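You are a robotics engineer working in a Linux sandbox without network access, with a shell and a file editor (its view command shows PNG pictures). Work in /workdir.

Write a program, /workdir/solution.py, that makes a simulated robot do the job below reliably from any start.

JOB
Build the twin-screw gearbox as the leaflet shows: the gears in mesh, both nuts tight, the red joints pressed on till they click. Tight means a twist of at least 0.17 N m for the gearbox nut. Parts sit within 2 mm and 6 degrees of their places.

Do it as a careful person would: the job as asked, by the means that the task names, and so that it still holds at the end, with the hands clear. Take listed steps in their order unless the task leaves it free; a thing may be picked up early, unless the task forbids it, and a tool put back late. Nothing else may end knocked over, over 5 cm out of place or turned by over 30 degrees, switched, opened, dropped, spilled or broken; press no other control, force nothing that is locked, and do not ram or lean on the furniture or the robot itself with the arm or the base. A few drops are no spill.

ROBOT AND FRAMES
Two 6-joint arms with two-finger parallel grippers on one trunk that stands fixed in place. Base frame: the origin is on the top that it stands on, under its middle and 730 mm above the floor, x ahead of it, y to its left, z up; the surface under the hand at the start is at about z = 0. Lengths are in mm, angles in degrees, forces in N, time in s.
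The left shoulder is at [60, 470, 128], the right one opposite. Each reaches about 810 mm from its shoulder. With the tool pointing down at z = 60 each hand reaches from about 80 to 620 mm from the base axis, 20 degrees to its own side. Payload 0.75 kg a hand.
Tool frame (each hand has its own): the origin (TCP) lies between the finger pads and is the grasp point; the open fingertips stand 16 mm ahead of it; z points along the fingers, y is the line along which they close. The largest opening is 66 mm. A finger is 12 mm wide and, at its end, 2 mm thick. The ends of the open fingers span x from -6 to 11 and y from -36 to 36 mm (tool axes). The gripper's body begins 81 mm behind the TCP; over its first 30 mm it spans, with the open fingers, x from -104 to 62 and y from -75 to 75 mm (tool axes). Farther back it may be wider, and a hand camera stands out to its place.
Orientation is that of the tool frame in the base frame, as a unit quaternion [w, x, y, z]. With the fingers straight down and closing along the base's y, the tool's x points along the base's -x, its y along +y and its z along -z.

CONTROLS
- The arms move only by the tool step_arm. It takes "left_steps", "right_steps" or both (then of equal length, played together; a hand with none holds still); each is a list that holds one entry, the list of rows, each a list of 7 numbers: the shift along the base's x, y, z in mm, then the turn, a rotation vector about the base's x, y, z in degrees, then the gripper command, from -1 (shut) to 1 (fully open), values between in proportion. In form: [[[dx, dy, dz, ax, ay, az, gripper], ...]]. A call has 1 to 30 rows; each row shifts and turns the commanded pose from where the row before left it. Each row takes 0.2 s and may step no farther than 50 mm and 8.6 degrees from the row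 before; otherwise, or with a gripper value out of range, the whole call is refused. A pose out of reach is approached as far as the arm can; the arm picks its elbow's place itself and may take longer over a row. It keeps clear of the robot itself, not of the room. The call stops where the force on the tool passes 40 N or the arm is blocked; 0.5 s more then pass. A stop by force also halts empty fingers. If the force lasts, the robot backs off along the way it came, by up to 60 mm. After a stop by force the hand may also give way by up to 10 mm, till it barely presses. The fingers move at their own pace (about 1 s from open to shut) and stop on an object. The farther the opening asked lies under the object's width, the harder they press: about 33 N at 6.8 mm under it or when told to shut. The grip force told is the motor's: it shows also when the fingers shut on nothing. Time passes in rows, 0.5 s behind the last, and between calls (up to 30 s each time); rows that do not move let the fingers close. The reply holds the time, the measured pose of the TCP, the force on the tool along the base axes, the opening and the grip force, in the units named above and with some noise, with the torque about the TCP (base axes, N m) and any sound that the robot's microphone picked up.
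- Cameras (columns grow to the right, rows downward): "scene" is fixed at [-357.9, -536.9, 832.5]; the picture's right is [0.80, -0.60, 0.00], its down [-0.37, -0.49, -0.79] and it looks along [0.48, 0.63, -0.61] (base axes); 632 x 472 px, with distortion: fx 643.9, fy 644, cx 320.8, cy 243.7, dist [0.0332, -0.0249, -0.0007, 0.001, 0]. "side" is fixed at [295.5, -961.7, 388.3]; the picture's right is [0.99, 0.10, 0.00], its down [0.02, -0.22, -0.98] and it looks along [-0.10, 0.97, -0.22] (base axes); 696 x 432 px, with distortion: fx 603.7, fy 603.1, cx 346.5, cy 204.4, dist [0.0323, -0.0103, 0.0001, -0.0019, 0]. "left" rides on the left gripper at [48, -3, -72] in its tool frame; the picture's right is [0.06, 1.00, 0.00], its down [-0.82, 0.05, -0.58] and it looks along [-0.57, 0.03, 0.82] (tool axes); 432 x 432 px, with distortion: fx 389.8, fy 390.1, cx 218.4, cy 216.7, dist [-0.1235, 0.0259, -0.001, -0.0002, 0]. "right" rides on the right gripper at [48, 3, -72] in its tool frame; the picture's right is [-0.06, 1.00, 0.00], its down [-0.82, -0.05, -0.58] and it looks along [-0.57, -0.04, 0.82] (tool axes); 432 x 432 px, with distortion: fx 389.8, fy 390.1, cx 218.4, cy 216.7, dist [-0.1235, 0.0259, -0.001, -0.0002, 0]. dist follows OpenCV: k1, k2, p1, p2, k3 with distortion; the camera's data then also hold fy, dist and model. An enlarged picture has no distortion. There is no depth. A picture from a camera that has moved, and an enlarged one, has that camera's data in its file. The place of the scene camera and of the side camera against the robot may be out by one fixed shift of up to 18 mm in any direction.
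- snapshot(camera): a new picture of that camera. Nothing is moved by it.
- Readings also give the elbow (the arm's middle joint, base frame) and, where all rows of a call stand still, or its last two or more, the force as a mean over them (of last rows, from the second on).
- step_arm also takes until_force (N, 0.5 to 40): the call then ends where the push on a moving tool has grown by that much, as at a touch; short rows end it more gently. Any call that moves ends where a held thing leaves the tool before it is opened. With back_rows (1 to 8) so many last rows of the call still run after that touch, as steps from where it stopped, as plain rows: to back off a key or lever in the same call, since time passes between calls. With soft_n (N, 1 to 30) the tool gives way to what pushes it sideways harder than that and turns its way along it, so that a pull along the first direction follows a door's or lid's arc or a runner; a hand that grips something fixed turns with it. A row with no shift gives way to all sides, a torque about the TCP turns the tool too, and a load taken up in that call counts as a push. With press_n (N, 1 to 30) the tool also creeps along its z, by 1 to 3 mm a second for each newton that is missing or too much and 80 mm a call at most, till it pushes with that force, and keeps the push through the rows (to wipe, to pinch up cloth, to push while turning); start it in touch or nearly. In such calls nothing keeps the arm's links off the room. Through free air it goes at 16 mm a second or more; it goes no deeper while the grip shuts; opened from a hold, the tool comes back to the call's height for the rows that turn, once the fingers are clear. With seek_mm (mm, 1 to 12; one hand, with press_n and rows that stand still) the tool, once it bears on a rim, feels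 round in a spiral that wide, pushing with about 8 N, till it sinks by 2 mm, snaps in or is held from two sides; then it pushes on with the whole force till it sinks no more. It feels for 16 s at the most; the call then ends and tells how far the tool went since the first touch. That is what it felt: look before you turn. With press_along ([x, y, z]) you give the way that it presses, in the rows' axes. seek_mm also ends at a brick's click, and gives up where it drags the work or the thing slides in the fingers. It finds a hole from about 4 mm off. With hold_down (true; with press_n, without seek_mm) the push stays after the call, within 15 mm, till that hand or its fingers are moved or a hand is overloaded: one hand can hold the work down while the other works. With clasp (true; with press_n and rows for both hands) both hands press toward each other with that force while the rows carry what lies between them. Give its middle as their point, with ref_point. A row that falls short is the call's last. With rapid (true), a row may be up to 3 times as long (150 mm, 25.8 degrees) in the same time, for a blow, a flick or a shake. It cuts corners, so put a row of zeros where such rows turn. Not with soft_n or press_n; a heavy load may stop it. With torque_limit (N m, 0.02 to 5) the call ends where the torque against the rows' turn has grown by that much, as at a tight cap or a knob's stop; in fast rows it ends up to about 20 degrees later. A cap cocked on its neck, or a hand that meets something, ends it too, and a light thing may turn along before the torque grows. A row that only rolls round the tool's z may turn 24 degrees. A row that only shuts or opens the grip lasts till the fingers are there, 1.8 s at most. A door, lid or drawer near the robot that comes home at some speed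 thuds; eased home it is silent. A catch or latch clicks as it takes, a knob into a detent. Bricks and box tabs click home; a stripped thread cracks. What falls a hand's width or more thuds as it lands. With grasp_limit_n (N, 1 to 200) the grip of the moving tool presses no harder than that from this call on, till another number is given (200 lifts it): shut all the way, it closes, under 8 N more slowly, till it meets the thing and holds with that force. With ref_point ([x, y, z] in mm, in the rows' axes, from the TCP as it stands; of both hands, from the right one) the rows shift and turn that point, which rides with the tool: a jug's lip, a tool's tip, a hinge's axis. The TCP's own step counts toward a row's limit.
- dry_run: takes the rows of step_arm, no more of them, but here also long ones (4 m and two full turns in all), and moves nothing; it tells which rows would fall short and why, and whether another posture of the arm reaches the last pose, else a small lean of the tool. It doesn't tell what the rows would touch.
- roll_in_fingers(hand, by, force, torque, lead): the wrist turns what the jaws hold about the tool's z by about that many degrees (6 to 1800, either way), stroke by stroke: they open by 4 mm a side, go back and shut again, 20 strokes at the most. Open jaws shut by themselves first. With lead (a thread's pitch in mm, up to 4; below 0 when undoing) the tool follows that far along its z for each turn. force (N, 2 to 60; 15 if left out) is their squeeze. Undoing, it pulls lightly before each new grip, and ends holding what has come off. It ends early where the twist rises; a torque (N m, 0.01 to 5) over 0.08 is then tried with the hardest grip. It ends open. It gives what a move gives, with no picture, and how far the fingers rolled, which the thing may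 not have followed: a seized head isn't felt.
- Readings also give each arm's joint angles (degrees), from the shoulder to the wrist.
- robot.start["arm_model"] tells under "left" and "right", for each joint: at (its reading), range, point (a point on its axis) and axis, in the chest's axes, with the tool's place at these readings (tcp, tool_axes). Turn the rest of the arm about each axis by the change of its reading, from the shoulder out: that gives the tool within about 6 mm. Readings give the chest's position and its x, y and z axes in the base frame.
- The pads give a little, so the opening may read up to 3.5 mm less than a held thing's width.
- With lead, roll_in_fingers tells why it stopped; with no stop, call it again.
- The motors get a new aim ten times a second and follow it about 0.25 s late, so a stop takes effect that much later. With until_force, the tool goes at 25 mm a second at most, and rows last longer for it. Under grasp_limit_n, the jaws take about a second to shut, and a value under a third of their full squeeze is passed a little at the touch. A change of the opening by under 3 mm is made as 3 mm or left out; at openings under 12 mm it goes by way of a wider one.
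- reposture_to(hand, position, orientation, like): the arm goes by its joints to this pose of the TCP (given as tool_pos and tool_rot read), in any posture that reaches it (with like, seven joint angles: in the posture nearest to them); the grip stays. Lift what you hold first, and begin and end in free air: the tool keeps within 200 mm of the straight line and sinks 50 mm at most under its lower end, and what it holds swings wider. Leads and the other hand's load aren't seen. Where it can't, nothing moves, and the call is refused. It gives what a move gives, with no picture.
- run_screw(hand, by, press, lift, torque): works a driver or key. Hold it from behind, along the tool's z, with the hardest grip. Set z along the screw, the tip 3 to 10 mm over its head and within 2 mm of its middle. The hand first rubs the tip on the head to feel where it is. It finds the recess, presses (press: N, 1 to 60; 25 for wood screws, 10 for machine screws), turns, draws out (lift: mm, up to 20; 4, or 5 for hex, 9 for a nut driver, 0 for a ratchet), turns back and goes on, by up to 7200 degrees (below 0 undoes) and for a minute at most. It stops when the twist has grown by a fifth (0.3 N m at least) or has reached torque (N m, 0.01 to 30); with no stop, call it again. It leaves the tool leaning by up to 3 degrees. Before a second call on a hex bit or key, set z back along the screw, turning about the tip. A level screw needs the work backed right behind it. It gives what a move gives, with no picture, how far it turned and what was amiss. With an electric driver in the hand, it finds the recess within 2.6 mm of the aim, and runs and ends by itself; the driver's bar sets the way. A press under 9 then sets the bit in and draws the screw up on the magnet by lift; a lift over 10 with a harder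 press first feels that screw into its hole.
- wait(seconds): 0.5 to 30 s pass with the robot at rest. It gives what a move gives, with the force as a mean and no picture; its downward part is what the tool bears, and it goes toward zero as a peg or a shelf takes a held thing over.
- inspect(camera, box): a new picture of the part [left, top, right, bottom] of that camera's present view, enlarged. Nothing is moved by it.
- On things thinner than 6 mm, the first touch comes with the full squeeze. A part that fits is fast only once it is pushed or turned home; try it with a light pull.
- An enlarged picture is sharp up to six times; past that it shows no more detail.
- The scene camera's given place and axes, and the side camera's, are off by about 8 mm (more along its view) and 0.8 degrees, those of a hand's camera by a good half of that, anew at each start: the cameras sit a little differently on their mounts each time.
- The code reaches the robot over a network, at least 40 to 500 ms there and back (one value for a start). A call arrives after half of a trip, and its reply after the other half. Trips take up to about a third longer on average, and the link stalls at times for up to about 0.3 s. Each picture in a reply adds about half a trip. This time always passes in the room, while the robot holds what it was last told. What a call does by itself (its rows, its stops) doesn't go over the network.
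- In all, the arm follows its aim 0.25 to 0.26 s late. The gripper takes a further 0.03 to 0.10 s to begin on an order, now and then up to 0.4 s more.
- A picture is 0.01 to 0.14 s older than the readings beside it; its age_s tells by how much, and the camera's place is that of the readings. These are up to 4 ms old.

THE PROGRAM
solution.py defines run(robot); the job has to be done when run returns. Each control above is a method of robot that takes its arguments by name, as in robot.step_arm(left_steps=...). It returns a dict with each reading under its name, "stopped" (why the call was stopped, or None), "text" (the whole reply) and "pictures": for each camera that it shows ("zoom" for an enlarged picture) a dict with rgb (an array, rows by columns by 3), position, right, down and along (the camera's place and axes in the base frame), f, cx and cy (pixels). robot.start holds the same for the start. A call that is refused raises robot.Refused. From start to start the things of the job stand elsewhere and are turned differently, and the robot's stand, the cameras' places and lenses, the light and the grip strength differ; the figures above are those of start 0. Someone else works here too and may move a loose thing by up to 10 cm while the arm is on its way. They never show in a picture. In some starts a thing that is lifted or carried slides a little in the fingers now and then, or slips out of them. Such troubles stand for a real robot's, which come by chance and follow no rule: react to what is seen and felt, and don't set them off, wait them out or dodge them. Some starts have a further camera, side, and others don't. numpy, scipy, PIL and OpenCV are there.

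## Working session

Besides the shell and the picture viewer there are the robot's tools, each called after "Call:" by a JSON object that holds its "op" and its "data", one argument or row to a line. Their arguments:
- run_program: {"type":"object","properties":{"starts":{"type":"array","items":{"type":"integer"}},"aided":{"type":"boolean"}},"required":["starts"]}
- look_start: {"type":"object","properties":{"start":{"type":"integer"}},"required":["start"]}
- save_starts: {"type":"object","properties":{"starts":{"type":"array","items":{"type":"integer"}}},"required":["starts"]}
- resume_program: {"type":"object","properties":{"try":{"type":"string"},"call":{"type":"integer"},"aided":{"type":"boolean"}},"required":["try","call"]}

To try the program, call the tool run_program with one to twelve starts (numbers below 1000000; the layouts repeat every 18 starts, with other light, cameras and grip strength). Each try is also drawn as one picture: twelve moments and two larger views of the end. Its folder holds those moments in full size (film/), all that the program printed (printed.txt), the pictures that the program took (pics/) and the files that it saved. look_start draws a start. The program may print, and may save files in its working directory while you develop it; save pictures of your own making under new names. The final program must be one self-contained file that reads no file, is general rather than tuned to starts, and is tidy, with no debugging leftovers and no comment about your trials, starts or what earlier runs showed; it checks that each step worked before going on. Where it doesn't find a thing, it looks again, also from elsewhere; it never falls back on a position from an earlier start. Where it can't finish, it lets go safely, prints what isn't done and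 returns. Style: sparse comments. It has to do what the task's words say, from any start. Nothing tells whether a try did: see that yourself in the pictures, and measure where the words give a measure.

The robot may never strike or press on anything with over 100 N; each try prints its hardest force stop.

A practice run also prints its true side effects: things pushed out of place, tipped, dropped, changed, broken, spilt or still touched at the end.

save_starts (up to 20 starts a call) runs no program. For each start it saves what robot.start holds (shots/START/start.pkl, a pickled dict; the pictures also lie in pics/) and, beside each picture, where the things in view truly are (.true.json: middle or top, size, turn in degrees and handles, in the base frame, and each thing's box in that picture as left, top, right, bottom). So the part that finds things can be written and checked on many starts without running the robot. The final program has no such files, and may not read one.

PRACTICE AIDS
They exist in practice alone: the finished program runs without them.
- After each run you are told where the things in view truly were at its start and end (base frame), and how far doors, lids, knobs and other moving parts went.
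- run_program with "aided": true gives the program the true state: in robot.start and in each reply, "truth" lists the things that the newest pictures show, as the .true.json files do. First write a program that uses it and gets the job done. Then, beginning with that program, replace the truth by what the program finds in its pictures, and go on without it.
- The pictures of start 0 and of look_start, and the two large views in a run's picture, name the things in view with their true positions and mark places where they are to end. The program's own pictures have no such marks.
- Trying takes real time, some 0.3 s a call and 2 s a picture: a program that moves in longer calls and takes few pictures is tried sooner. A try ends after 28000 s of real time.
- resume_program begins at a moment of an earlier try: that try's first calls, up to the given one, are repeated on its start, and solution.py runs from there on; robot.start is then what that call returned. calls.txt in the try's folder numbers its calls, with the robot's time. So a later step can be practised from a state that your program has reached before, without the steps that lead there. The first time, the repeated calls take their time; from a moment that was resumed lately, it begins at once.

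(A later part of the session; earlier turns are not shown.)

```bash
cd /workdir && wc -l src/*.py && cat src/a_geometry.py src/d_arm.py
```

```text
  106 src/a_geometry.py
  239 src/b_vision.py
  103 src/c_shapes.py
  285 src/d_arm.py
  205 src/e_table.py
  136 src/f_plan.py
  195 src/g_look.py
  182 src/h_handle.py
  359 src/i_build.py
 1810 total
"""Builds the twin-screw gearbox in the order of its leaflet.

Poses are 4 x 4 matrices; twists are [x, y, z in mm, rotation vector in degrees].
"""
import itertools
from collections import namedtuple

import cv2
import numpy as np
from scipy.spatial import ConvexHull, cKDTree
from scipy.spatial.transform import Rotation

RAD = np.pi / 180
X, Y, Z = np.eye(3)


class Failed(Exception):
    """A step did not work."""


# ---------------------------------------------------------------- geometry

def norm(v):
    return float(np.linalg.norm(v))


def unit(v):
    return np.asarray(v, float) / max(norm(v), 1e-12)


def wrap(angle, period=360):
    return (angle + period / 2) % period - period / 2


def angle_between(a, b):
    return np.arccos(np.clip(unit(a) @ unit(b), -1, 1)) / RAD


def pose(rotation=np.eye(3), position=(0, 0, 0)):
    T = np.eye(4)
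    T[:3, :3], T[:3, 3] = rotation, position
    return T


def shift(*position):
    return pose(position=np.ravel(position))


def turn(axis, angle=1.0, about=(0, 0, 0)):
    R = cv2.Rodrigues(np.asarray(axis, float) * angle * RAD)[0]
    return pose(R, about - R @ about)


def inv(T):
    return pose(T[:3, :3].T, -T[:3, :3].T @ T[:3, 3])


def apply(T, points):
    return np.asarray(points, float) @ T[:3, :3].T + T[:3, 3]


def motion(twist, about):
    return shift(twist[:3]) @ turn(twist[3:], about=about)


def moved(T, twist):
    return motion(twist, T[:3, 3]) @ T


def difference(A, B):
    """The twist that takes B to A."""
    return np.r_[A[:3, 3] - B[:3, 3], Rotation.from_matrix(A[:3, :3] @ B[:3, :3].T).as_rotvec() / RAD]


def transfer(offset):
    """Turns twists about one point into twists about a point at this offset from it."""
    M = np.eye(6)
    M[:3, 3:] = np.cross(np.eye(3), offset).T * RAD
    return M


def nearest_rotation(M):
    left, _, right = np.linalg.svd(M)
    return left @ right


def aligned(T, axis):
    """T with its z turned the shortest way onto axis."""
    normal = np.cross(T[:3, 2], axis)
    normal = unit(normal) if norm(normal) > 1e-9 else T[:3, 0]
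    return turn(normal, angle_between(T[:3, 2], axis), T[:3, 3]) @ T


def heading(v):
    return np.arctan2(v[1], v[0]) / RAD


def spread(mm, degrees, frame=np.eye(4)):
    """Standard deviations along and about the axes of a frame, as columns of twists."""
    sd = np.r_[np.broadcast_to(mm, 3), np.broadcast_to(degrees, 3)]
    return (np.kron(np.eye(2), frame[:3, :3]) * sd)[:, sd > 0]


DOWN = turn(Y, 180)


# ---------------------------------------------------------------- arms

JOINTS = [0, 1, 3, 4, 5, 6]
POSTURES = np.array([[-170, 170], [-42, 66], [14, 160], [-100, 100], [12, 121], [-168, 168]])
ERROR_SPREAD = np.array([30, 30, 12, .3, .3, 2] + [1, 1, 1.5, 3, 3, 3] + [.01, .7, .7, 1.5, 1.5, .01] + [1, 1, 1.5, .4, .4, .4])
SLACK = np.diag([.5, .5, .5, .15, .15, .15]) ** 2
# in free air a joint's command = its reading + its sag + a play that lies within the friction's dead band
SAG, ELBOW_SAG = np.array([0, .42, .55, 1, .5, 0]), 0.6
DEAD_BAND = np.array([.13, .6, .3, .1, .11, .12])


class Linkage:
    """An arm's kinematics as its motors read them."""

    def __init__(self, model, chest):
        self.rest = np.array(model['at'])[JOINTS]
        self.axes = np.array([unit(model['axis'][j]) for j in JOINTS])
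        self.points = np.array(model['point'])[JOINTS] + chest
        self.tool = pose(nearest_rotation(np.array(model['tool_axes']).T), np.array(model['tcp']) + chest)

    def chain(self, q):
        """The tool's pose, and each joint's axis and a point on it."""
        T, axes, points = np.eye(4), np.empty((6, 3)), np.empty((6, 3))
        for j in range(6):
            axes[j], points[j] = T[:3, :3] @ self.axes[j], T[:3, :3] @ self.points[j] + T[:3, 3]
            T = T @ turn(self.axes[j], q[j] - self.rest[j], self.points[j])
        return T @ self.tool, axes, points


def joint_twists(T, axes, points):
    return np.c_[np.cross(axes, T[:3, 3] - points) * RAD, axes].T


def solve_joints(chain, target, q):
    """Joint angles near q that give the target pose, or None."""
    scale = np.r_[1, 1, 1, 3, 3, 3]
    for _ in range(20):
        T, axes, points = chain(q)
        error = difference(target, T) * scale
        if norm(error) < 0.02:
            return q
        J = joint_twists(T, axes, points) * scale[:, None]
        step = np.linalg.solve(J.T @ J + 0.003 * np.eye(6), J.T @ error)
        q = q + step / max(1, abs(step).max() / 25)
    return None


def opening_command(width):
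    return float(np.clip(width / 33 - 1, -1, 1))


def camera_pose(picture):
    return pose(nearest_rotation(np.c_[picture['right'], picture['down'], picture['along']]), picture['position'])


class Arm:
    """One arm: where it truly is, and how to move it in spite of its joints' friction."""

    def __init__(self, robot, name):
        self.robot, self.name = robot, name
        self.linkage = Linkage(robot.start['arm_model'][name], np.array(robot.start['chest position']))
        self.sense = np.sign(self.linkage.axes[5] @ self.linkage.tool[:3, 2])
        self.errors, self.covariance, self.sightings = np.zeros(24), np.diag(ERROR_SPREAD ** 2), []
        self.read(robot.start)
        self.given_mount = inv(self.linkage.chain(self.q)[0]) @ camera_pose(robot.start['pictures'][name])
        self.mount = self.given_mount
        self.lens = robot.start['pictures'][name]
        self.command, self.grip, self.load = self.bearing(self.q), 1.0, None

    def call(self, control, **arguments):
        try:
            return getattr(self.robot, control)(**arguments)
        except self.robot.Refused as refusal:
            raise Failed(f'{control} was refused: {refusal}') from None

    def read(self, reply):
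        w, x, y, z = reply[self.name + '_tool_rot']
        told = pose(Rotation.from_quat([x, y, z, w]).as_matrix(), reply[self.name + '_tool_pos'])
        self.update_joints(told, np.array(reply[self.name + '_joint angles'])[JOINTS])
        self.width, self.force = reply[self.name + '_gripper_width'], np.array(reply[self.name + '_contact_force'])
        self.reply = reply

    def update_joints(self, told, near):
        q = solve_joints(self.linkage.chain, told, near)
        self.q = near if q is None else q

    # ---- calibration

    def levers(self, q):
        T, axes, points = self.linkage.chain(q)
        return np.cross(axes, apply(T, (0, 0, -100)) - points)[:, 2] / 300

    def chain(self, q):
        """Like Linkage.chain, with the errors of the stand, the joints' zeros, their sag and the flange."""
        stand, zeros, sag, flange = self.errors.reshape(4, 6)
        T, axes, points = self.linkage.chain(q + zeros + sag * self.levers(q))
        S = motion(stand, self.linkage.points[0])
        return S @ T @ motion(flange, np.zeros(3)), axes @ S[:3, :3].T, apply(S, points)

    def sensitivity(self, q):
        T, axes, points = self.chain(q)
        J = joint_twists(T, axes, points)
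        return T, np.hstack([transfer(T[:3, 3] - points[0]), J, J * self.levers(q), np.kron(np.eye(2), T[:3, :3])])

    def doubt(self, about):
        """The spread of the hand's true pose, as twists about a point."""
        T, J = self.sensitivity(self.q)
        return transfer(about - T[:3, 3]) @ np.linalg.cholesky(J @ self.covariance @ J.T + 2 * SLACK)

    def learn(self, seen, about):
        """Takes in a fit of something fixed, which shows where the hand truly is."""
        tool = inv(seen.motion) @ self.tool
        away = transfer(tool[:3, 3] - about)
        noise = away @ np.linalg.inv(seen.information + 1e-4 * np.eye(6)) @ away.T
        self.sightings.append((self.q, tool, np.linalg.inv(4 * noise + SLACK)))
        for rounds in range(4):
            H, g = np.diag(ERROR_SPREAD ** -2), -self.errors * ERROR_SPREAD ** -2
            for q, tool, W in self.sightings:
                T, J = self.sensitivity(q)
                miss = difference(tool, T)
                W = W / (1 + (rounds > 1) * (miss @ W @ miss) / 25)
                H, g = H + J.T @ W @ J, g + J.T @ W @ miss
            self.covariance = np.linalg.inv(H)
            self.errors = self.errors + self.covariance @ g

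    def anchor(self):
        """Lays the world's frame so that this arm stands where it is said to; returns the change of frame."""
        stand = motion(self.errors[:6], self.linkage.points[0])
        change = inv(motion(self.errors[:6] * (1, 1, 0, 0, 0, 1), self.linkage.points[0]))
        self.errors[:6] = difference(change @ stand @ shift(self.linkage.points[0]), shift(self.linkage.points[0]))
        self.sightings = [(q, change @ tool, weight) for q, tool, weight in self.sightings]
        return change

    @property
    def tool(self):
        return self.chain(self.q)[0]

    @property
    def roll(self):
        """The last joint's angle, counted in the sense in which it turns a nut on."""
        return self.sense * self.q[5]

    @property
    def shoulder(self):
        return self.chain(self.q)[2][1]

    # ---- looking

    def fingers(self, tool, width):
        return [Body(shape, tool @ shift(0, side * width / 2, 0)) for side, shape in FINGERS.items()]

    def view(self, picture, q, width):
        tool = self.chain(q)[0]
        return View(picture, tool @ self.mount, self.fingers(tool, width))

    def picture(self, points=None, least=72):
        """A new picture of the hand's camera, enlarged on the points if there are any."""
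        size = np.array(self.lens['rgb'].shape[1::-1])
        low, side = np.zeros(2), size.min()
        if points is not None:
            ahead = apply(inv(self.tool @ self.mount), points)
            pixels = ahead[:, :2] / np.maximum(ahead[:, 2:], 1) * self.lens['f'] + (self.lens['cx'], self.lens['cy'])
            pixels = pixels.clip(0, size)
            side = np.clip(np.ptp(pixels, axis=0).max(), least, side)
            low = ((pixels.min(0) + pixels.max(0) - side) / 2).clip(0, size - side)
        box = [int(v) for v in (*low, *(low + side))]
        picture = self.call('inspect', camera=self.name, box=box)['pictures']['zoom']
        self.update_joints(camera_pose(picture) @ inv(self.given_mount), self.q)
        return picture

    def look(self, points=None, least=72):
        picture = self.picture(points, least)
        return self.view(picture, self.q, self.width)

    def find_mount(self):
        """Finds from the open fingers in its picture how the camera sits on the hand."""
        view = View(self.picture(), self.given_mount)
        seen = fit([view], self.fingers(np.eye(4), self.width), spread(5, 0.4), about=np.zeros(3), tries=30)
        if seen.score > 0.65:
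            self.mount = inv(seen.motion) @ self.given_mount
        return seen.score > 0.65

    # ---- moving

    def joints_for(self, T, near=None):
        """The joint angles for a true tool pose, or None where it is out of reach."""
        if near is None:
            wrist = apply(T, (0, 0, -200)) - self.shoulder
            if not 150 < norm(wrist) < 602:
                return None
            near = np.array([0.0, 15, 80, 0, 85, 0])
            start, axes, points = self.chain(near)
            swing = wrap(heading(wrist) - heading(start[:3, 3] - points[0]))
            near[0] = swing * np.sign(axes[0, 2])
            near[5] = wrap(heading(aligned(T, -Z)[:3, 0]) - heading(start[:3, 0]) - swing) * np.sign(axes[5, 2])
        q = solve_joints(self.chain, T, near)
        if q is None:
            return None
        q = wrap(q)
        return q if ((q > POSTURES[:, 0]) & (q < POSTURES[:, 1])).all() else None

    def bearing(self, q):
        """The command that would hold the joints at q if they had no friction."""
        _, axes, points = self.linkage.chain(q)
        return q + SAG * self.levers(q) + np.eye(6)[1] * ELBOW_SAG * np.cross(axes[1], points[2] - points[1])[2] / 300

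    def step(self, rows, **options):
        self.read(self.call('step_arm', **{self.name + '_steps': [[[*map(float, row), self.grip] for row in rows]]}, **options))
        if self.reply['stopped'] or 'press_n' in options:
            self.command = self.q
        elif 'out of reach' in self.reply['text']:
            self.command = self.bearing(self.q)
            return 'out of reach'
        return self.reply['stopped']

    def send(self, commands, stride=36, **options):
        """Runs the commanded pose through a list of joint angles; returns why it stopped, if it did."""
        rows = []
        for a, b in zip([self.command, *commands], commands):
            for count in itertools.count(int(abs(b - a).max() / 7) + 1):
                poses = [self.linkage.chain(q)[0] for q in np.linspace(a, b, count + 1)]
                steps = [difference(B, A) for A, B in zip(poses, poses[1:])]
                if all(norm(step[:3]) < stride and norm(step[3:]) < 8 for step in steps):
                    break
            rows += steps
        rows += [np.zeros(6)] * 3
        self.command = commands[-1]
        for first in range(0, len(rows), 30):
            stopped = self.step(rows[first:first + 30], **options)
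            if stopped:
                return stopped
        return None

    def commands_for(self, waypoints):
        """Commands that lead the joints through the waypoints, taking up the play at each reversal."""
        commands, at = [], self.q
        play = (self.command - self.bearing(at)).clip(-DEAD_BAND, DEAD_BAND)
        for q in waypoints:
            taken_up = np.where(abs(q - at) > 0.04, np.sign(q - at) * DEAD_BAND, play)
            if abs(taken_up - play).max() > 0.3 and abs(q - at).max() > 0.8:
                commands.append(self.bearing(at) + taken_up)
            commands.append(self.bearing(q) + taken_up)
            play, at = taken_up, q
        return commands, play

    def follow(self, waypoints):
        """Moves through free air."""
        commands, play = self.commands_for(waypoints)
        stopped = self.send(commands)
        if stopped:
            raise Failed(f'the {self.name} arm was stopped: {stopped}')
        self.command = self.bearing(self.q) + play

    def push_to(self, T):
        """Moves slowly on a straight line where something may be in the way."""
        return self.send(self.commands_for(self.line_to(T, 3))[0])

    def relax(self):
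        self.send([self.bearing(self.q)])

    def line_to(self, T, spacing=20):
        """Waypoints on the straight line to T."""
        start, waypoints = self.tool, [self.q]
        way = difference(T, start)
        count = int(max(norm(way[:3]) / spacing, norm(way[3:]) / 10)) + 1
        for share in np.arange(1, count + 1) / count:
            waypoints.append(solve_joints(self.chain, moved(start, way * share), waypoints[-1]))
            if waypoints[-1] is None:
                raise Failed(f'the {self.name} arm does not reach')
        return waypoints[1:]

    def move_to(self, T, within=None, tries=4):
        """Goes straight to T, again and again till it is within (sideways, up) of it; returns whether it is."""
        for _ in range(tries):
            self.follow(self.line_to(T))
            miss = difference(T, self.tool)
            if within is None or (norm(miss[:2]) < within[0] and abs(miss[2]) < within[1]):
                return True
        return False

    def set_opening(self, width):
        self.grip = opening_command(width)
        self.step([np.zeros(6)])
```

```bash
cd /workdir && cat src/i_build.py
```

```text
# ---------------------------------------------------------------- building

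# seat: the part's pose on the base; gates: the heights over it at which the part meets a pin or a hole
Step = namedtuple('Step', 'kind seat gates')
THREAD, PITCH = 6.1, 1.0    # a nut slides down its stud to this height, where its thread takes
TWIST = 0.29    # N m as read; the wrist's friction takes up to 0.06 of it
WRIST, STROKE = np.eye(6)[5], 155    # the last joint turns a nut between this angle and its negative
STOPS = {NUT: THREAD, JOINT: 3.0}    # how high these stand over their seats before they are screwed or pressed
Seating = namedtuple('Seating', 'cost posture seat arm lean hold')


def leaflet():
    def pair(kind, y, z, *gates):
        return [Step(kind, shift(0, side * y, z), gates) for side in (-1, 1)]
    return [*pair(BUSH, HOLES, 67, 7), *pair(LARGE_GEAR, HOLES, 68, 14), *pair(SMALL_GEAR, PINS, 82, 17, 10.5),
            *pair(SLEEVE, STUDS, PLATE, 48.2), Step(BAR, shift(0, 0, 102) @ turn(Z, 90), (20.3,)),
            *pair(NUT, STUDS, 110, 12.2), *pair(BUSH, HOLES, 103, 29, 7), *pair(JOINT, HOLES, 120, 12)]


def hover_height(step):
    return step.gates[0] + 14 + 10 * (step.kind is BAR)


def mesh(kind, T):
    """The way a gear's teeth stand, as a complex number that is the same for all four gears when they mesh."""
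    side = np.sign(T[1, 3])
    sense = side if kind is SMALL_GEAR else -side
    return side * np.exp(2j * np.pi * sense * heading(T[:3, 0]) / kind.period), sense


class Site:
    """Work at one seat, by the base's pose as the hand's camera last showed it."""

    def __init__(self, builder, arm, step, seat, hold):
        self.builder, self.scene, self.arm, self.hold = builder, builder.scene, arm, hold
        self.kind, self.gates, self.seat, self.base = step.kind, step.gates, seat, builder.scene.base
        self.hover, self.sighted = hover_height(step), False

    def part_at(self, height):
        return self.base @ shift(0, 0, height) @ self.seat

    def tool_at(self, height):
        return self.part_at(height) @ inv(self.hold)

    @property
    def error(self):
        """How far the part, where the fingers have it, is from its seat."""
        return difference(inv(self.base) @ self.arm.tool @ self.hold, self.seat)

    def sight_base(self, views, part):
        place = self.part_at(0)[:3, 3]
        modes = spread(0.6, 0.12) if self.sighted else self.arm.doubt(place)
        seen = fit(views, self.scene.assembly(self.base), modes, [Body(self.kind.shape, part)], place, tries=12)
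        say('  base', seen.score, seen.count, difference(seen.motion @ self.base @ self.seat, self.base @ self.seat))
        if seen.score > 0.42 and seen.count > 60:
            self.base, self.sighted = seen.motion @ self.base, True
        elif not self.sighted:
            raise Failed('the base does not show')

    def measure(self, *heights):
        """The part's pose near one of these heights over its seat, as a picture shows it."""
        around = np.r_[outline_box(self.part_at(0), self.kind, 22), outline_box(self.part_at(max(heights)), self.kind, 8)]
        views = [self.arm.look(around)] + ([] if self.sighted else [self.arm.look()])
        self.sight_base(views, self.part_at(heights[0]))
        best = 0, None
        for height in heights:
            if best[0] < 0.6:
                modes = spread((0.4, 0.4, 2), (1, 1, 0.5)) if height < 8 else spread((1, 1, 3), (4, 4, 0.5))
                found = fit_part(views[:1], self.kind, self.part_at(height), modes, self.scene.assembly(self.base))
                say('  measured', height, found[0], difference(found[1], self.part_at(0)))
                best = max(best, found, key=lambda f: f[0])
        if best[0] < 0.4:
            raise Lost(f'the {self.kind.name} does not show at its place')
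        return best[1]

    def height(self, T):
        return apply(inv(self.part_at(0)) @ T, np.zeros(3))[2]


class Insertion(Site):
    """Takes a held part down to its seat and leaves it there."""

    def __init__(self, builder, arm, step, seat):
        super().__init__(builder, arm, step, seat, arm.load.hold)
        self.part, self.stop = arm.load, STOPS.get(step.kind, 0)

    def sight(self):
        """Looks at the held part and the base together."""
        arm, part, mouth = self.arm, self.part, self.part_at(self.gates[0])[:3, 3]
        views = [arm.look()] if self.kind is BAR or not self.sighted else []
        if self.kind is not BAR:
            views.append(arm.look(np.r_[outline_box(arm.tool @ part.hold, self.kind, 4), mouth + box_corners((-20,) * 3, (20, 20, 0))]))
        self.builder.check_hold(arm, views[-1:], self.scene.assembly(self.base))
        slid, self.hold = difference(part.hold, self.hold), part.hold
        say('  hold', slid)
        if norm(slid[:3]) > 4 or norm(slid[3:5]) > 6:
            raise Failed(f'the {self.kind.name} slid in the fingers')
        self.sight_base(views, arm.tool @ part.hold)
        if self.kind in GEARS:
            self.match_teeth(views)

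    def match_teeth(self, views):
        """Turns the seat so that the gear's teeth fall between those of the gears that are in place."""
        wanted, others = 0, [Body(self.kind.shape, self.arm.tool @ self.hold)] + self.scene.assembly(self.base)
        for kind, T in self.scene.mounted:
            if kind in GEARS:
                score, seen = fit_part(views, kind, self.base @ T, spread(0.25, 0), others)
                say('  teeth', kind.name, score, difference(seen, self.base @ T))
                if score > 0.35:
                    T[:3, :3] = turn(Z, heading((inv(self.base) @ seen)[:3, 0]))[:3, :3]
                wanted += mesh(kind, T)[0] / (T[1, 3] - self.seat[1, 3]) ** 2
        own, sense = mesh(self.kind, self.seat)
        self.seat = self.seat @ turn(Z, sense * np.angle(wanted / own) / (2 * np.pi) * self.kind.period)

    def line_up(self):
        self.arm.move_to(self.tool_at(self.hover - 7))
        self.sight()
        self.arm.move_to(self.tool_at(self.gates[0] + 2.5), (0.7, 2.5), 6)
        say('  line', self.error - (0, 0, self.gates[0], 0, 0, 0))

    def seek(self):
        self.arm.step([np.zeros(6)] * 2, press_n=6, seek_mm=3, press_along=[0, 0, -1])
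        say('  seek', self.error, self.arm.force, self.arm.reply['stopped'])

    def lower(self):
        """Returns whether the part has gone past all its gates."""
        for gate in self.gates:
            if self.error[2] > gate - 3:
                self.arm.push_to(self.tool_at(gate - 5))
                say('  gate', gate, self.error, self.arm.force)
            if self.error[2] > gate - 2.5:
                self.seek()
            if self.error[2] > gate - 2.5 or not self.builder.holding(self.arm):
                return False
            self.base = shift(*apply(pose(self.base[:3, :3]), self.error[:3] * (1, 1, 0))) @ self.base
        for beyond in (2, 3):
            if self.error[2] > self.stop + 1:
                self.arm.push_to(self.tool_at(self.stop - beyond))
                say('  seat', self.error, self.arm.force, self.arm.width)
        return True

    def retake(self, T):
        """Shuts the fingers again on a part that has stuck on its way."""
        target = shift(apply(T, self.kind.middle) - apply(self.part_at(0), self.kind.middle)) @ self.tool_at(0)
        self.arm.move_to(target, (1.5, 1.5))
        self.arm.set_opening(0)
        self.arm.load = self.part

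    def run(self):
        self.sight()
        for _ in range(3):
            self.line_up()
            through = self.lower()
            self.sight()
            say('  seen', self.error)
            if through and self.error[2] < min(self.stop + 3, self.gates[-1] - 3):
                self.builder.let_go(self.arm)
                T = self.measure(self.stop, self.stop + 4, *self.gates)
                if self.height(T) < self.stop + 1.8:
                    return
                self.retake(T)
            self.arm.move_to(self.tool_at(self.hover))
        raise Failed(f'the {self.kind.name} does not go in')


class Tightening(Site):
    """Runs a nut down its stud with the wrist, stroke by stroke."""

    def twist(self):
        return -np.array(self.arm.reply[self.arm.name + '_ft_torque']) @ self.arm.tool[:3, 2]

    def regrip(self, height):
        """Winds the wrist back and shuts the fingers on the nut, with the wrist's axis on the stud's."""
        arm = self.arm
        arm.follow([np.r_[arm.q[:5], -STROKE * arm.sense]])
        self.seat = self.seat @ turn(Z, heading((inv(self.part_at(0)) @ arm.tool @ self.hold)[:3, 0]))
        if norm(self.error[:2]) > 0.8 or abs(self.error[2] - height + 0.7) > 1.2:
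            arm.move_to(self.tool_at(height - 0.7), (0.8, 1.2), 6)
        arm.set_opening(0)
        say('  regrip', self.error - (0, 0, height, 0, 0, 0), arm.width)
        if not -4 < arm.width - NUT.width < 2:
            raise Failed('the fingers missed the nut')

    def roll(self, angle, pace, sink):
        """Turns the wrist alone, following the thread; returns whether the twist stopped it."""
        arm = self.arm
        rates = joint_twists(*arm.linkage.chain(arm.command))
        goal = arm.command + np.linalg.solve(rates, [0, 0, -angle / 360 * PITCH - sink, 0, 0, 0]) + arm.sense * WRIST * angle
        return arm.send(list(np.linspace(arm.command, goal, int(angle / pace) + 2)[1:]), torque_limit=0.15)

    def stands_twist(self):
        """Winds the wrist on degree by degree; returns whether the nut stays put against the full twist."""
        twists = []
        while len(twists) < 10:
            self.arm.send([self.arm.command + self.arm.sense * WRIST * (1 if len(twists) < 2 or twists[-1] < TWIST else 0)])
            twists.append(self.twist())
            if len(twists) > 1 and min(twists[-2:]) > TWIST:
                break
        say('  twists', np.array(twists), self.arm.q[5])
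        return min(twists[-2:]) > TWIST or min(twists[-5:]) > TWIST - 0.05

    def run(self):
        arm, tight = self.arm, False
        height = self.height(self.measure(THREAD, 3, 0))
        height = THREAD if height > THREAD - 1.5 else height - 0.5
        for stroke in range(12):
            self.regrip(max(height, 0))
            sink = 2.0 * (stroke == 0)
            while arm.roll < STROKE - 10 and not tight:
                before, free = arm.roll, (height - 0.6) / PITCH * 360
                fast = free > 20
                stopped = self.roll(min(STROKE - before, free) if fast else STROKE - before, 6.9 if fast else 2, sink)
                height, sink = height - (arm.roll - before) / 360 * PITCH, 0
                say('  rolled', height, arm.q[5], self.error[:3], arm.force, self.twist(), arm.width)
                tight = stopped and self.stands_twist()
            arm.relax()
            arm.set_opening(NUT.width + 11)
            if tight:
                break
        arm.move_to(shift(0, 0, 24) @ arm.tool)
        if self.height(self.measure(0, 3, THREAD)) > 1.8 or not tight:
            raise Failed('the nut is not tight')


class Pressing(Site):
    """Presses a joint home with the shut fingertips."""

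    def run(self):
        arm = self.arm
        height = self.height(self.measure(STOPS[JOINT], 0))
        arm.set_opening(0)
        arm.move_to(self.tool_at(height + 4), (1, 2))
        for force in (10, 20, 30):
            arm.step([np.zeros(6)] * 8, press_n=force, press_along=[0, 0, -1])
            say('  press', self.error, arm.force, arm.reply['stopped'], '|', [l for l in arm.reply['text'].split('\n') if not l.startswith(('left_', 'right_', 'chest'))], list(arm.reply))
        arm.move_to(self.tool_at(self.hover))
        arm.set_opening(30)
        self.measure(0, 3)


class Builder(Handler):
    def __init__(self, robot):
        super().__init__(robot)
        self.clue = None    # where the part that is wanted was last seen

    def best_seating(self, arm, step, hold, width):
        choices = []
        for spin in spins(step.kind):
            seat = step.seat @ turn(Z, spin)
            T = self.scene.base @ seat @ inv(hold)
            inward = T[:3, 0] @ self.scene.base[:3, 1] * np.sign(seat[1, 3])
            choices.append((1 + tilt_of(T) / 6 - inward + (arm is self.right), T, seat))
        return self.best_posture(arm, choices, 6, hover_height(step), width=width, loaded=False)

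    def seatings(self, step, holds, width):
        """For each arm and each of the holds that reach the seat a Seating, the cheapest first."""
        found = [Seating(*best, arm, lean, hold) for arm in self.arms for lean, hold in holds(arm)
                 for best in [self.best_seating(arm, step, hold, width)] if best]
        if not found:
            raise Failed(f'no hand reaches the place of the {step.kind.name}')
        return sorted(found, key=lambda seating: seating.cost)

    def ways_in(self, step):
        leans = [0] if step.kind is NUT else [0, 10, -10, 20, -20, 30, -30, 45, -45]
        return self.seatings(step, lambda arm: [(lean, nominal_hold(arm, step.kind, lean)) for lean in leans], step.kind.width + 10)

    def plan(self, part, ways, detour):
        """The best grasp, and whether it leads straight to the seat or to another place on the table."""
        least, plan = np.inf, None
        for way in ways:
            grasp = self.best_grasp(way.arm, part, way.lean, least - way.cost)
            if grasp:
                least, plan = way.cost + grasp.cost, (grasp, True)
        cost, taker = ways[0].cost + detour, ways[0].arm
        for lean, arm in itertools.product(sorted(range(-135, 136, 15), key=abs), self.arms):
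            grasp = self.best_grasp(arm, part, lean, least - cost)
            rest = grasp and self.best_rest(arm, taker, part, grasp.hold, least - cost - grasp.cost)
            if rest:
                least, plan = cost + grasp.cost + rest.cost, (grasp, False)
        if not plan:
            raise Failed(f'the {part.kind.name} cannot be grasped')
        say(part.kind.name, part.place, part.pose[:3, 2], plan[0].arm.name, 'direct' if plan[1] else 'MOVE', least, plan[0].cost, 'lean', wrap(heading(plan[0].hold[[2, 0], 2]) - 180), plan[0].posture)
        return plan

    def mount(self, step):
        """Gets a part into a hand, by way of a better place on the table if need be, and puts it in."""
        ways, direct = self.ways_in(step), len(self.mishaps) % 2 == 1
        for moves in range(4):
            if not self.working.load:
                part = self.find(step.kind, ways[0].arm.shoulder * (1, 0.55, 0) + 200 * X if self.clue is None else self.clue)
                self.clue, part.troubles = part.place, part.troubles + 1
                grasp, direct = self.plan(part, ways, 6 + 10 * moves + 6 * (step.kind is JOINT))
                self.pick(part, grasp)
                part.troubles -= 1
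            arm, part = self.working, self.working.load
            best = direct and self.best_seating(arm, step, part.hold, step.kind.width + 10)
            if best:
                say(' insert', best.cost, best.posture)
                self.go(arm, best.posture)
                self.clue, insertion = None, Insertion(self, arm, step, best.tag)
                insertion.run()
                return insertion.seat
            self.put_down(arm, ways[0].arm)
            self.clue = part.place
        raise Failed(f'the {step.kind.name} cannot be taken the right way up')

    def work_at(self, step, way, work):
        self.go(way.arm, way.posture)
        work(self, way.arm, step, way.seat, way.hold).run()

    def tighten(self, step):
        way = self.ways_in(step)[0]
        way.arm.set_opening(NUT.width + 11)
        self.work_at(step, way, Tightening)

    def press(self, step):
        holds = [(lean, shift(PAD, 0, TIP) @ turn(Y, -lean) @ inv(DOWN) @ shift(0, 0, -JOINT.height)) for lean in (0, 10, -10, 20, -20)]
        self.work_at(step, self.seatings(step, lambda arm: holds, 30)[0], Pressing)

    def recover(self):
        """Gets the hand free after a failure, and looks for what it may have lost."""
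        arm = self.working
        arm.relax()
        lost = arm.load and not self.holding(arm)
        place = arm.tool[:3, 3] * (1, 1, 0)
        if lost:
            arm.load = None
        if not arm.load and arm.width < 30:
            arm.set_opening(arm.width + 11)
        for rise in (60, 40, 20):
            if place @ place > 0 and arm.tool[2, 3] < 190 and arm.joints_for(shift(0, 0, rise) @ arm.tool, arm.q) is not None:
                arm.move_to(shift(0, 0, rise) @ arm.tool)
                break
        if lost:
            self.clue = place
            self.look_at(place, 330)

    def persist(self, action, *arguments):
        self.mishaps = []
        while True:
            try:
                if self.mishaps:
                    self.recover()
                return action(*arguments)
            except Failed as failure:
                self.mishaps.append(self.working.tool)
                if len(self.mishaps) > 7:
                    raise
                say('FAILED', failure)
                print(f'Trying again: {failure}.')

    def build(self, step):
        seat = self.persist(self.mount, step)
        if step.kind in STOPS:
            checkpoint(self, 'fin', step)
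            self.persist(self.tighten if step.kind is NUT else self.press, step)
        self.scene.mounted.append((step.kind, seat))
```

```bash
cd /workdir && cat src/h_handle.py src/g_look.py
```

```text
# ---------------------------------------------------------------- picking up and putting down

REACH_IN = 3.0    # how far the fingertips go beyond the middle of the contact
OPENING, NARROW = 15.0, 9.0    # how much wider than a part the fingers open
SPOTS = SEARCH[((SEARCH[:, :2] > (60, -220)) & (SEARCH[:, :2] < (520, 500))).all(1)]

Grasp = namedtuple('Grasp', 'cost arm hold posture pose width')


class Lost(Failed):
    """The part is no longer in the fingers, or not where it was seen."""


def nominal_hold(arm, kind, lean):
    """A part's pose in the tool frame; with the part upright the tool is tilted by lean."""
    pad = -arm.errors[18] if kind is NUT else PAD
    return shift(pad, 0, TIP - REACH_IN) @ turn(Y, -lean) @ inv(DOWN) @ shift(0, 0, -kind.grip)


def spins(kind):
    return np.arange(0, 359, kind.period or 15)


def tilt_of(T):
    return angle_between(T[:3, 2], -Z)


def tip_height(T, width):
    return min(apply(T @ shift(0, side * width / 2, 0), finger_section(side, 0))[:, 2].min() for side in (-1, 1))


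def above_table(T, width):
    return shift(0, 0, max(0, 1.5 - tip_height(T, width))) @ T


def headroom(kind, T):
    """How far above its grip the hand has to be to pass over a part."""
    return apply(T, kind.corners)[:, 2].max() - apply(T, (0, 0, kind.grip))[2] + 18


def rolled_level(T):
    """A lying part's pose, turned about its own axis till its y is level and its x points down."""
    side = unit(np.cross(Z, T[:3, 2]))
    return pose(np.c_[np.cross(side, T[:3, 2]), side, T[:3, 2]], T[:3, 3])


def grasp_poses(kind, rest):
    """A resting part's pose, turned in each of the ways in which the fingers can close across it."""
    if stands(rest):
        T = aligned(rest, Z * np.sign(rest[2, 2]))
        T = shift(apply(rest, kind.middle) - apply(T, kind.middle)) @ T
        return [T @ turn(Z, spin) for spin in spins(kind)]
    poses = [rolled_level(rest)]
    if kind.two_way:
        poses.append(rolled_level(rest @ turn(Y, 180, kind.middle)))
    return [T @ turn(Z, spin + roll) for T in poses for spin in (0, 180) for roll in (0, -14, 14, -28, 28)]


class Handler(Finder):
    """Picks parts up, and moves them on the table."""

    def best_grasp(self, arm, part, lean, limit=np.inf, rest=None):
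        kind, rest, grasps = part.kind, part.pose if rest is None else rest, []
        hold, place = nominal_hold(arm, kind, lean), apply(rest, kind.middle) * (1, 1, 0)
        poses = [P for P in grasp_poses(kind, rest) if tilt_of(P @ inv(hold)) < 52]
        for more, width in ((0, kind.width + OPENING), (3, kind.width + NARROW)):
            if poses and not any(grasp.cost < 7 for grasp in grasps):
                tools = [above_table(P @ inv(hold), width) for P in poses]
                costs = [more + tilt_of(T) / 12 + 6 * abs(T[2, 1]) + 6 * self.blind(arm, shift(25 * Z) @ T, place) for T in tools]
                best = self.best_posture(arm, zip(costs, tools, poses), 12, headroom(kind, poses[0]), limit=limit, width=width, spare=part)
                if best:
                    grasps.append(Grasp(best.cost, arm, hold, best.posture, best.tag, width))
        return min(grasps, key=lambda grasp: grasp.cost, default=None)

    def holding(self, arm):
        return -4 < arm.width - arm.load.kind.width < 2

    def fit_hold(self, arm, views, mm, degrees, others):
        """Finds how the part sits in the fingers; returns whether the pictures show it."""
        part, tool = arm.load, arm.tool
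        contact = apply(tool, (PAD, 0, TIP - REACH_IN))
        start = tool @ part.hold
        modes = transfer(apply(start, part.kind.middle) - contact) @ spread((mm, 0.4, mm), (1, degrees, 1), tool)
        score, T = fit_part(views, part.kind, start, modes, others)
        if score > 0.42:
            part.hold = inv(tool) @ T
        return score > 0.42

    def check_hold(self, arm, views=(), others=()):
        kind = arm.load.kind
        if not self.holding(arm):
            raise Lost(f'the {kind.name} is not in the fingers')
        if views and self.fit_hold(arm, views, 1.5, 4, others):
            return
        views = [arm.look(outline_box(arm.tool @ arm.load.hold, kind, 8))]
        if not any(self.fit_hold(arm, views, mm, degrees, others) for mm, degrees in ((1.5, 4), (4, 12), (6, 28))):
            raise Failed(f'the {kind.name} does not show in the fingers')

    def pick(self, part, grasp, lift=22):
        kind, arm, start = part.kind, grasp.arm, grasp.pose
        arm.grip = opening_command(grasp.width)
        self.go(arm, grasp.posture)
        score, T = self.refit(arm.look(outline_box(start, kind, 8)), kind, start, 3, 4)
        say(' pick', score, difference(T, start))
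        if score < 0.42:
            raise Lost(f'the {kind.name} is not where it was')
        part.pose = T
        start = min(grasp_poses(kind, T), key=lambda P: norm(difference(P, start)))
        target = above_table(start @ inv(grasp.hold), grasp.width)
        if norm(difference(target, arm.tool)[:2]) > 3:
            arm.move_to(shift(0, 0, headroom(kind, start)) @ target, (3, 6))
        arm.move_to(shift(0, 0, 7) @ target)
        if not arm.move_to(target, (1.5, 1.3), 5) and norm(difference(target, arm.tool)[:3]) > 3:
            raise Failed(f'the fingers do not get down to the {kind.name}')
        say(' at', difference(arm.tool, target))
        arm.set_opening(0)
        part.hold = inv(arm.tool) @ start
        part.hold = shift(0, -apply(part.hold, (0, 0, kind.grip))[1], 0) @ part.hold
        arm.load = part
        if not self.holding(arm):
            self.let_go(arm)
            raise Lost(f'the fingers missed the {kind.name}')
        self.scene.take_away(part)
        arm.move_to(shift(0, 0, lift) @ arm.tool)
        self.check_hold(arm)
        say(' hold', difference(part.hold, grasp.hold), arm.width)

    def let_go(self, arm):
        """Opens the fingers and draws them up clear of the part."""
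        arm.relax()
        part, arm.load = arm.load, None
        part.pose = arm.tool @ part.hold
        arm.set_opening(max(part.kind.width + 10, 18))
        rise = apply(part.pose, part.kind.corners)[:, 2].max() - tip_height(arm.tool, arm.width) + 14
        arm.move_to(shift(0, 0, rise) @ arm.tool)

    def free_spots(self, arm, taker, part):
        """Places on the table, with their costs, where one hand can put a part for a hand to take it well."""
        reach = [np.linalg.norm((SPOTS - a.shoulder)[:, :2], axis=1) for a in (taker, arm)]
        gap = self.scene.distance(SPOTS + 10 * Z, part)
        to_base = BASE.distance(apply(inv(self.scene.base), SPOTS + 5 * Z))
        cost = (45 - gap).clip(0) / 4 + (80 - to_base).clip(0) / 12 + np.linalg.norm(SPOTS - part.place, axis=1) / 150
        cost += (abs(reach[0] - 385) - 145).clip(0) / 8 + (reach[1] - 550).clip(0) / 30
        cost += (170 - np.linalg.norm(SPOTS, axis=1)).clip(0) / 10 + 1000 * (gap < part.kind.width / 2 + 8)
        return [(cost[k], SPOTS[k]) for k in np.argsort(cost)[:16] if cost[k] < 1000]

    def best_rest(self, arm, taker, part, hold, limit=np.inf):
        """Where to put a part down, upright if that can be."""
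        def regrasp(rest):
            grasps = [] if stands(rest) else [self.best_grasp(taker, part, lean, 12, rest) for lean in (45, -45)]
            return 0 if stands(rest) else min([max(0, grasp.cost - 5) for grasp in grasps if grasp], default=np.inf)

        kind, choices, spots = part.kind, [], self.free_spots(arm, taker, part)
        rests = [(0, UPRIGHT)] + [(9, rest @ turn(Z, spin)) for rest in kind.rests for spin in (0, 180) if abs(rest[2, 2]) < 0.1]
        for more, rest in rests:
            tilt = tilt_of(rest @ inv(hold))
            for (cost, spot), yaw in itertools.product(spots if tilt < 58 else [], range(0, 360, 30)):
                P = shift(spot) @ turn(Z, yaw) @ rest
                if kind is BAR:
                    cost += max(0, 15 - self.scene.distance(apply(P, kind.corners), part).min())
                across = abs(P[:3, 2] @ unit((taker.shoulder - spot) * (1, 1, 0)))
                choices.append((more + cost + across + tilt / 12, P @ inv(hold), P))
        return self.best_posture(arm, choices, 12, 25, regrasp, limit, width=kind.width + OPENING, spare=part, loaded=False)

    def put_down(self, arm, taker):
        part = arm.load
        best = self.best_rest(arm, taker, part, part.hold)
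        if not best:
            raise Failed(f'there is no place for the {part.kind.name}')
        say(' put down at', best.tag[:3, 3], best.tag[:3, 2], best.cost)
        self.go(arm, best.posture)
        if not self.holding(arm):
            raise Lost(f'the {part.kind.name} is not in the fingers')
        self.fit_hold(arm, [arm.look(outline_box(arm.tool @ part.hold, part.kind, 8))], 3, 8, ())
        arm.move_to(shift(0, 0, 6) @ best.tag @ inv(part.hold))
        arm.push_to(shift(0, 0, -2.5) @ best.tag @ inv(part.hold))
        say(' down', difference(arm.tool @ part.hold, best.tag), arm.force)
        self.let_go(arm)
        part.pose = best.tag
        self.scene.put(part)


# ---------------------------------------------------------------- finding things

SEARCH = GRID[::4, ::4].reshape(-1, 2)
SEARCH = np.pad(SEARCH[((SEARCH > (-130, -330)) & (SEARCH < (660, 720))).all(1)], ((0, 0), (0, 1)))
IN_REACH = ((SEARCH[:, :2] > (-60, -250)) & (SEARCH[:, :2] < (570, 610))).all(1)


def outline_box(T, kind, margin):
    corners = apply(T, kind.corners)
    return np.vstack([corners + margin * way for way in (*np.eye(3), *-np.eye(3))])


def stands(T):
    return abs(T[2, 2]) > 0.97


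def fit_part(views, kind, start, modes, others=()):
    """The score and the pose of a part near a starting pose; its teeth may stand in any way."""
    about, phases, found = apply(start, kind.middle), [0], []
    if 0 < kind.period < 90:
        modes, phases = np.c_[modes, spread(0, (0, 0, kind.period / 6), start)], (0, -1, 1)
    for phase in phases:
        T = start @ turn(Z, phase * kind.period / 3)
        seen = fit(views, [Body(kind.shape, T)], modes, others, about, tries=6)
        found.append((seen.score * (seen.count > 40), seen.motion @ T))
    return max(found, key=lambda f: f[0])


class Finder(Planner):
    """Calibrates the arms on the base, and finds the loose parts with the hands' cameras."""

    def __init__(self, robot):
        super().__init__(Scene())
        self.left, self.right = self.arms = [Arm(robot, name) for name in ('left', 'right')]
        self.working, self.outlooks = self.right, []
        self.unseen = np.ones(len(SEARCH))

    def go(self, arm, posture):
        """Takes an arm to a posture once the other one is out of its way."""
        if self.working is not arm:
            self.park(self.working)
            self.working = arm
        self.travel(arm, posture)

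    def covered(self, arm, q):
        camera = arm.chain(q)[0] @ arm.mount
        ahead = apply(inv(camera), SEARCH)
        inside = (abs(ahead[:, :2]) < ahead[:, 2:] * (0.38, 0.5)).all(1) & (ahead[:, 2] < 560)
        to_base = inv(self.scene.base)
        inside[inside] = ~BASE.hides(apply(to_base, SEARCH[inside]), apply(to_base, camera[:3, 3]), 8)
        return inside

    def sight_base(self, arm, view):
        centre = apply(self.scene.base, (0, 0, PLATE))
        seen = fit([view], self.scene.assembly(), arm.doubt(centre), about=centre, tries=24)
        if seen.score > 0.55 and seen.count > 80:
            arm.learn(seen, centre)
            return True
        return False

    def glance(self, arm):
        """Takes a whole picture and notes what it shows."""
        picture = arm.picture()
        view = arm.view(picture, arm.q, arm.width)
        if self.sight_base(arm, view):
            view = arm.view(picture, arm.q, arm.width)
        self.scene.take_in(view)
        self.unseen[self.covered(arm, arm.q)] *= 0.1

    def first_sight(self, arm):
        """Looks down on the table till the arm's camera shows the base."""
        mounted, place = False, None
        for target in ((290, 130, 0), (290, 20, 0), (260, 240, 0), (380, 130, 0), (200, 80, 0), (300, -90, 0)):
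            if self.scene.base is not None:
                target = self.scene.base[:3, 3] - 100 * Y
            best = self.viewpoint(arm, np.array(target), 430, place)
            if best:
                self.go(arm, best.posture)
                place = apply(arm.tool, arm.mount[:3, 3])
                mounted = mounted or arm.find_mount()
                found = mounted and find_base(arm.look())
                if found:
                    return found
        raise Failed(f'the {arm.name} camera does not show the base')

    def calibrate(self, arm):
        seen, guess = self.first_sight(arm)
        found, scene = seen.motion @ guess, self.scene
        if scene.base is None:
            scene.base = shift(*found[:2, 3], 0) @ turn(Z, heading(found[:3, 0]))
        found = found @ turn(Z, 180 * (found[:3, 0] @ scene.base[:3, 0] < 0))
        arm.learn(seen._replace(motion=found @ inv(scene.base)), apply(found, (0, 0, 45)))
        centre, shots = apply(scene.base, (0, 0, PLATE)), []
        for yaw, tilt, distance in ((0, 0, 260), (-50, 10, 220), (-110, -5, 210), (-20, -20, 230), (30, 15, 210), (70, -10, 230), (120, 5, 220)):
            turns = [(more, tool_turn(heading(centre - arm.shoulder) + yaw, tilt - more)) for more in (0, 15, 30)]
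            best = self.best_posture(arm, [(more / 8, self.aimed(arm, centre, distance, T), None) for more, T in turns], 30)
            if best and best.cost < 8:
                self.go(arm, best.posture)
                shots.append((arm.picture(), arm.q, arm.width))
                self.sight_base(arm, arm.view(*shots[-1]))
        if arm is self.left:
            scene.base = arm.anchor() @ scene.base
        for x, y, yaw, tilt in itertools.product(range(-40, 600, 100), range(-260, 660, 100), (0, 90, 180, 270), (25, 0)):
            target = np.array([x, y, 0])
            q = arm.joints_for(self.aimed(arm, target, 400, tool_turn(heading(target - arm.shoulder) + yaw, tilt)))
            if q is not None and q[1] > -32 and q[2] > 25 and abs(q[5]) < 125:
                self.outlooks.append((arm, q, self.covered(arm, q) * (1 if tilt else 0.7)))
        return shots

    def explore(self, interest, least):
        """Looks from where most of the interesting places that are not yet seen come into view."""
        def gain(outlook):
            arm, q, covered = outlook
            return covered @ (interest * self.unseen) * (1 if arm is self.working else 0.3) / (1 + abs(q - arm.q).max() / 400)
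        for outlook in sorted(self.outlooks, key=gain, reverse=True):
            arm, q, covered = outlook
            if covered @ (interest * self.unseen) > least and self.room(arm, [q])[0] > 15:
                self.outlooks = [other for other in self.outlooks if other is not outlook]
                self.go(arm, q)
                self.glance(arm)
                return True
        return False

    def survey(self):
        shots = [(arm, shot) for arm in self.arms for shot in self.calibrate(arm)]
        while self.explore(IN_REACH, 45):
            pass
        for arm, shot in shots:
            self.scene.take_in(arm.view(*shot))

    def refit(self, view, kind, start, mm, degrees):
        """Fits a part that rests on the table."""
        modes = spread((mm, mm, 2), (1, 1, 0 if stands(start) and kind is not BAR else degrees))
        if not stands(start):
            modes = np.c_[modes, spread(0, 3, start)[:, :2]]
        return fit_part([view], kind, start, modes, self.scene.assembly())

    def examine(self, arm, part):
        """Finds in a close picture how the part rests; returns whether it is there."""
        kind, best = part.kind, (0, None)
        view = arm.look(part.place + box_corners((-1, -1, 0), (1, 1, 1)) * (*[max(kind.radius, kind.height / 2) + 8] * 2, kind.height))
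        for rest in kind.rests:
            if best[0] > 0.55 and not stands(rest):
                continue
            for yaw in [0] if stands(rest) and kind is not BAR else range(0, 180 if kind.two_way else 360, 20):
                found = self.refit(view, kind, shift(part.place) @ turn(Z, yaw) @ rest, 6 + kind.radius / 4, 9)
                best = max(best, found, key=lambda f: f[0])
        if best[0] < (0.45 if part.merit > 0.5 else 0.58):
            return False
        part.pose, part.merit, self.scene.gaps = best[1], 1.0, {}
        return True

    def arm_for(self, place):
        return self.left if norm((place - self.left.shoulder)[:2]) < max(620, norm((place - self.right.shoulder)[:2])) else self.right

    def look_at(self, target, distance, avoid=None, best_tilt=30):
        """Has a glance at a place on the table; returns the arm that took it, if one could."""
        first = self.arm_for(target)
        for arm in sorted(self.arms, key=lambda arm: arm is not first):
            best = self.viewpoint(arm, target, distance, avoid, best_tilt)
            if best:
                self.go(arm, best.posture)
                self.glance(arm)
                return arm
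        return None

    def locate(self, part):
        """Has a close look at a part, if need be from two sides; returns whether it is there."""
        eye = None
        for _ in range(2):
            arm = self.look_at(part.place, 330 if part.kind is BAR else 220, eye, 30 if part.kind is BAR else 0)
            if part not in self.scene.parts:
                return False
            if arm and self.examine(arm, part):
                return True
            eye = arm and apply(arm.tool, arm.mount[:3, 3])
        self.scene.parts.remove(part)
        return False

    def find(self, kind, near):
        """A loose part of that kind with its pose; the search spreads from a place where one may be."""
        self.unseen[:] = 1
        for _ in range(24):
            parts = [part for part in self.scene.parts if part.kind is kind]
            part = max(parts, key=lambda part: min(part.merit, 0.6) - norm(part.place - near) / 3000 - part.troubles / 12, default=None)
            interest = np.exp(-0.5 * (np.linalg.norm(SEARCH - near, axis=1) / 110) ** 2) + 0.02 + 0.03 * IN_REACH
            if part and (part.merit > 0.5 or interest @ self.unseen < 0.4 * interest.sum()):
                if self.locate(part):
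                    return part
                near = part.place if part.merit > 0.5 else near
            elif not self.explore(interest, 0):
                break
        raise Failed(f'no {kind.name} was found')
```

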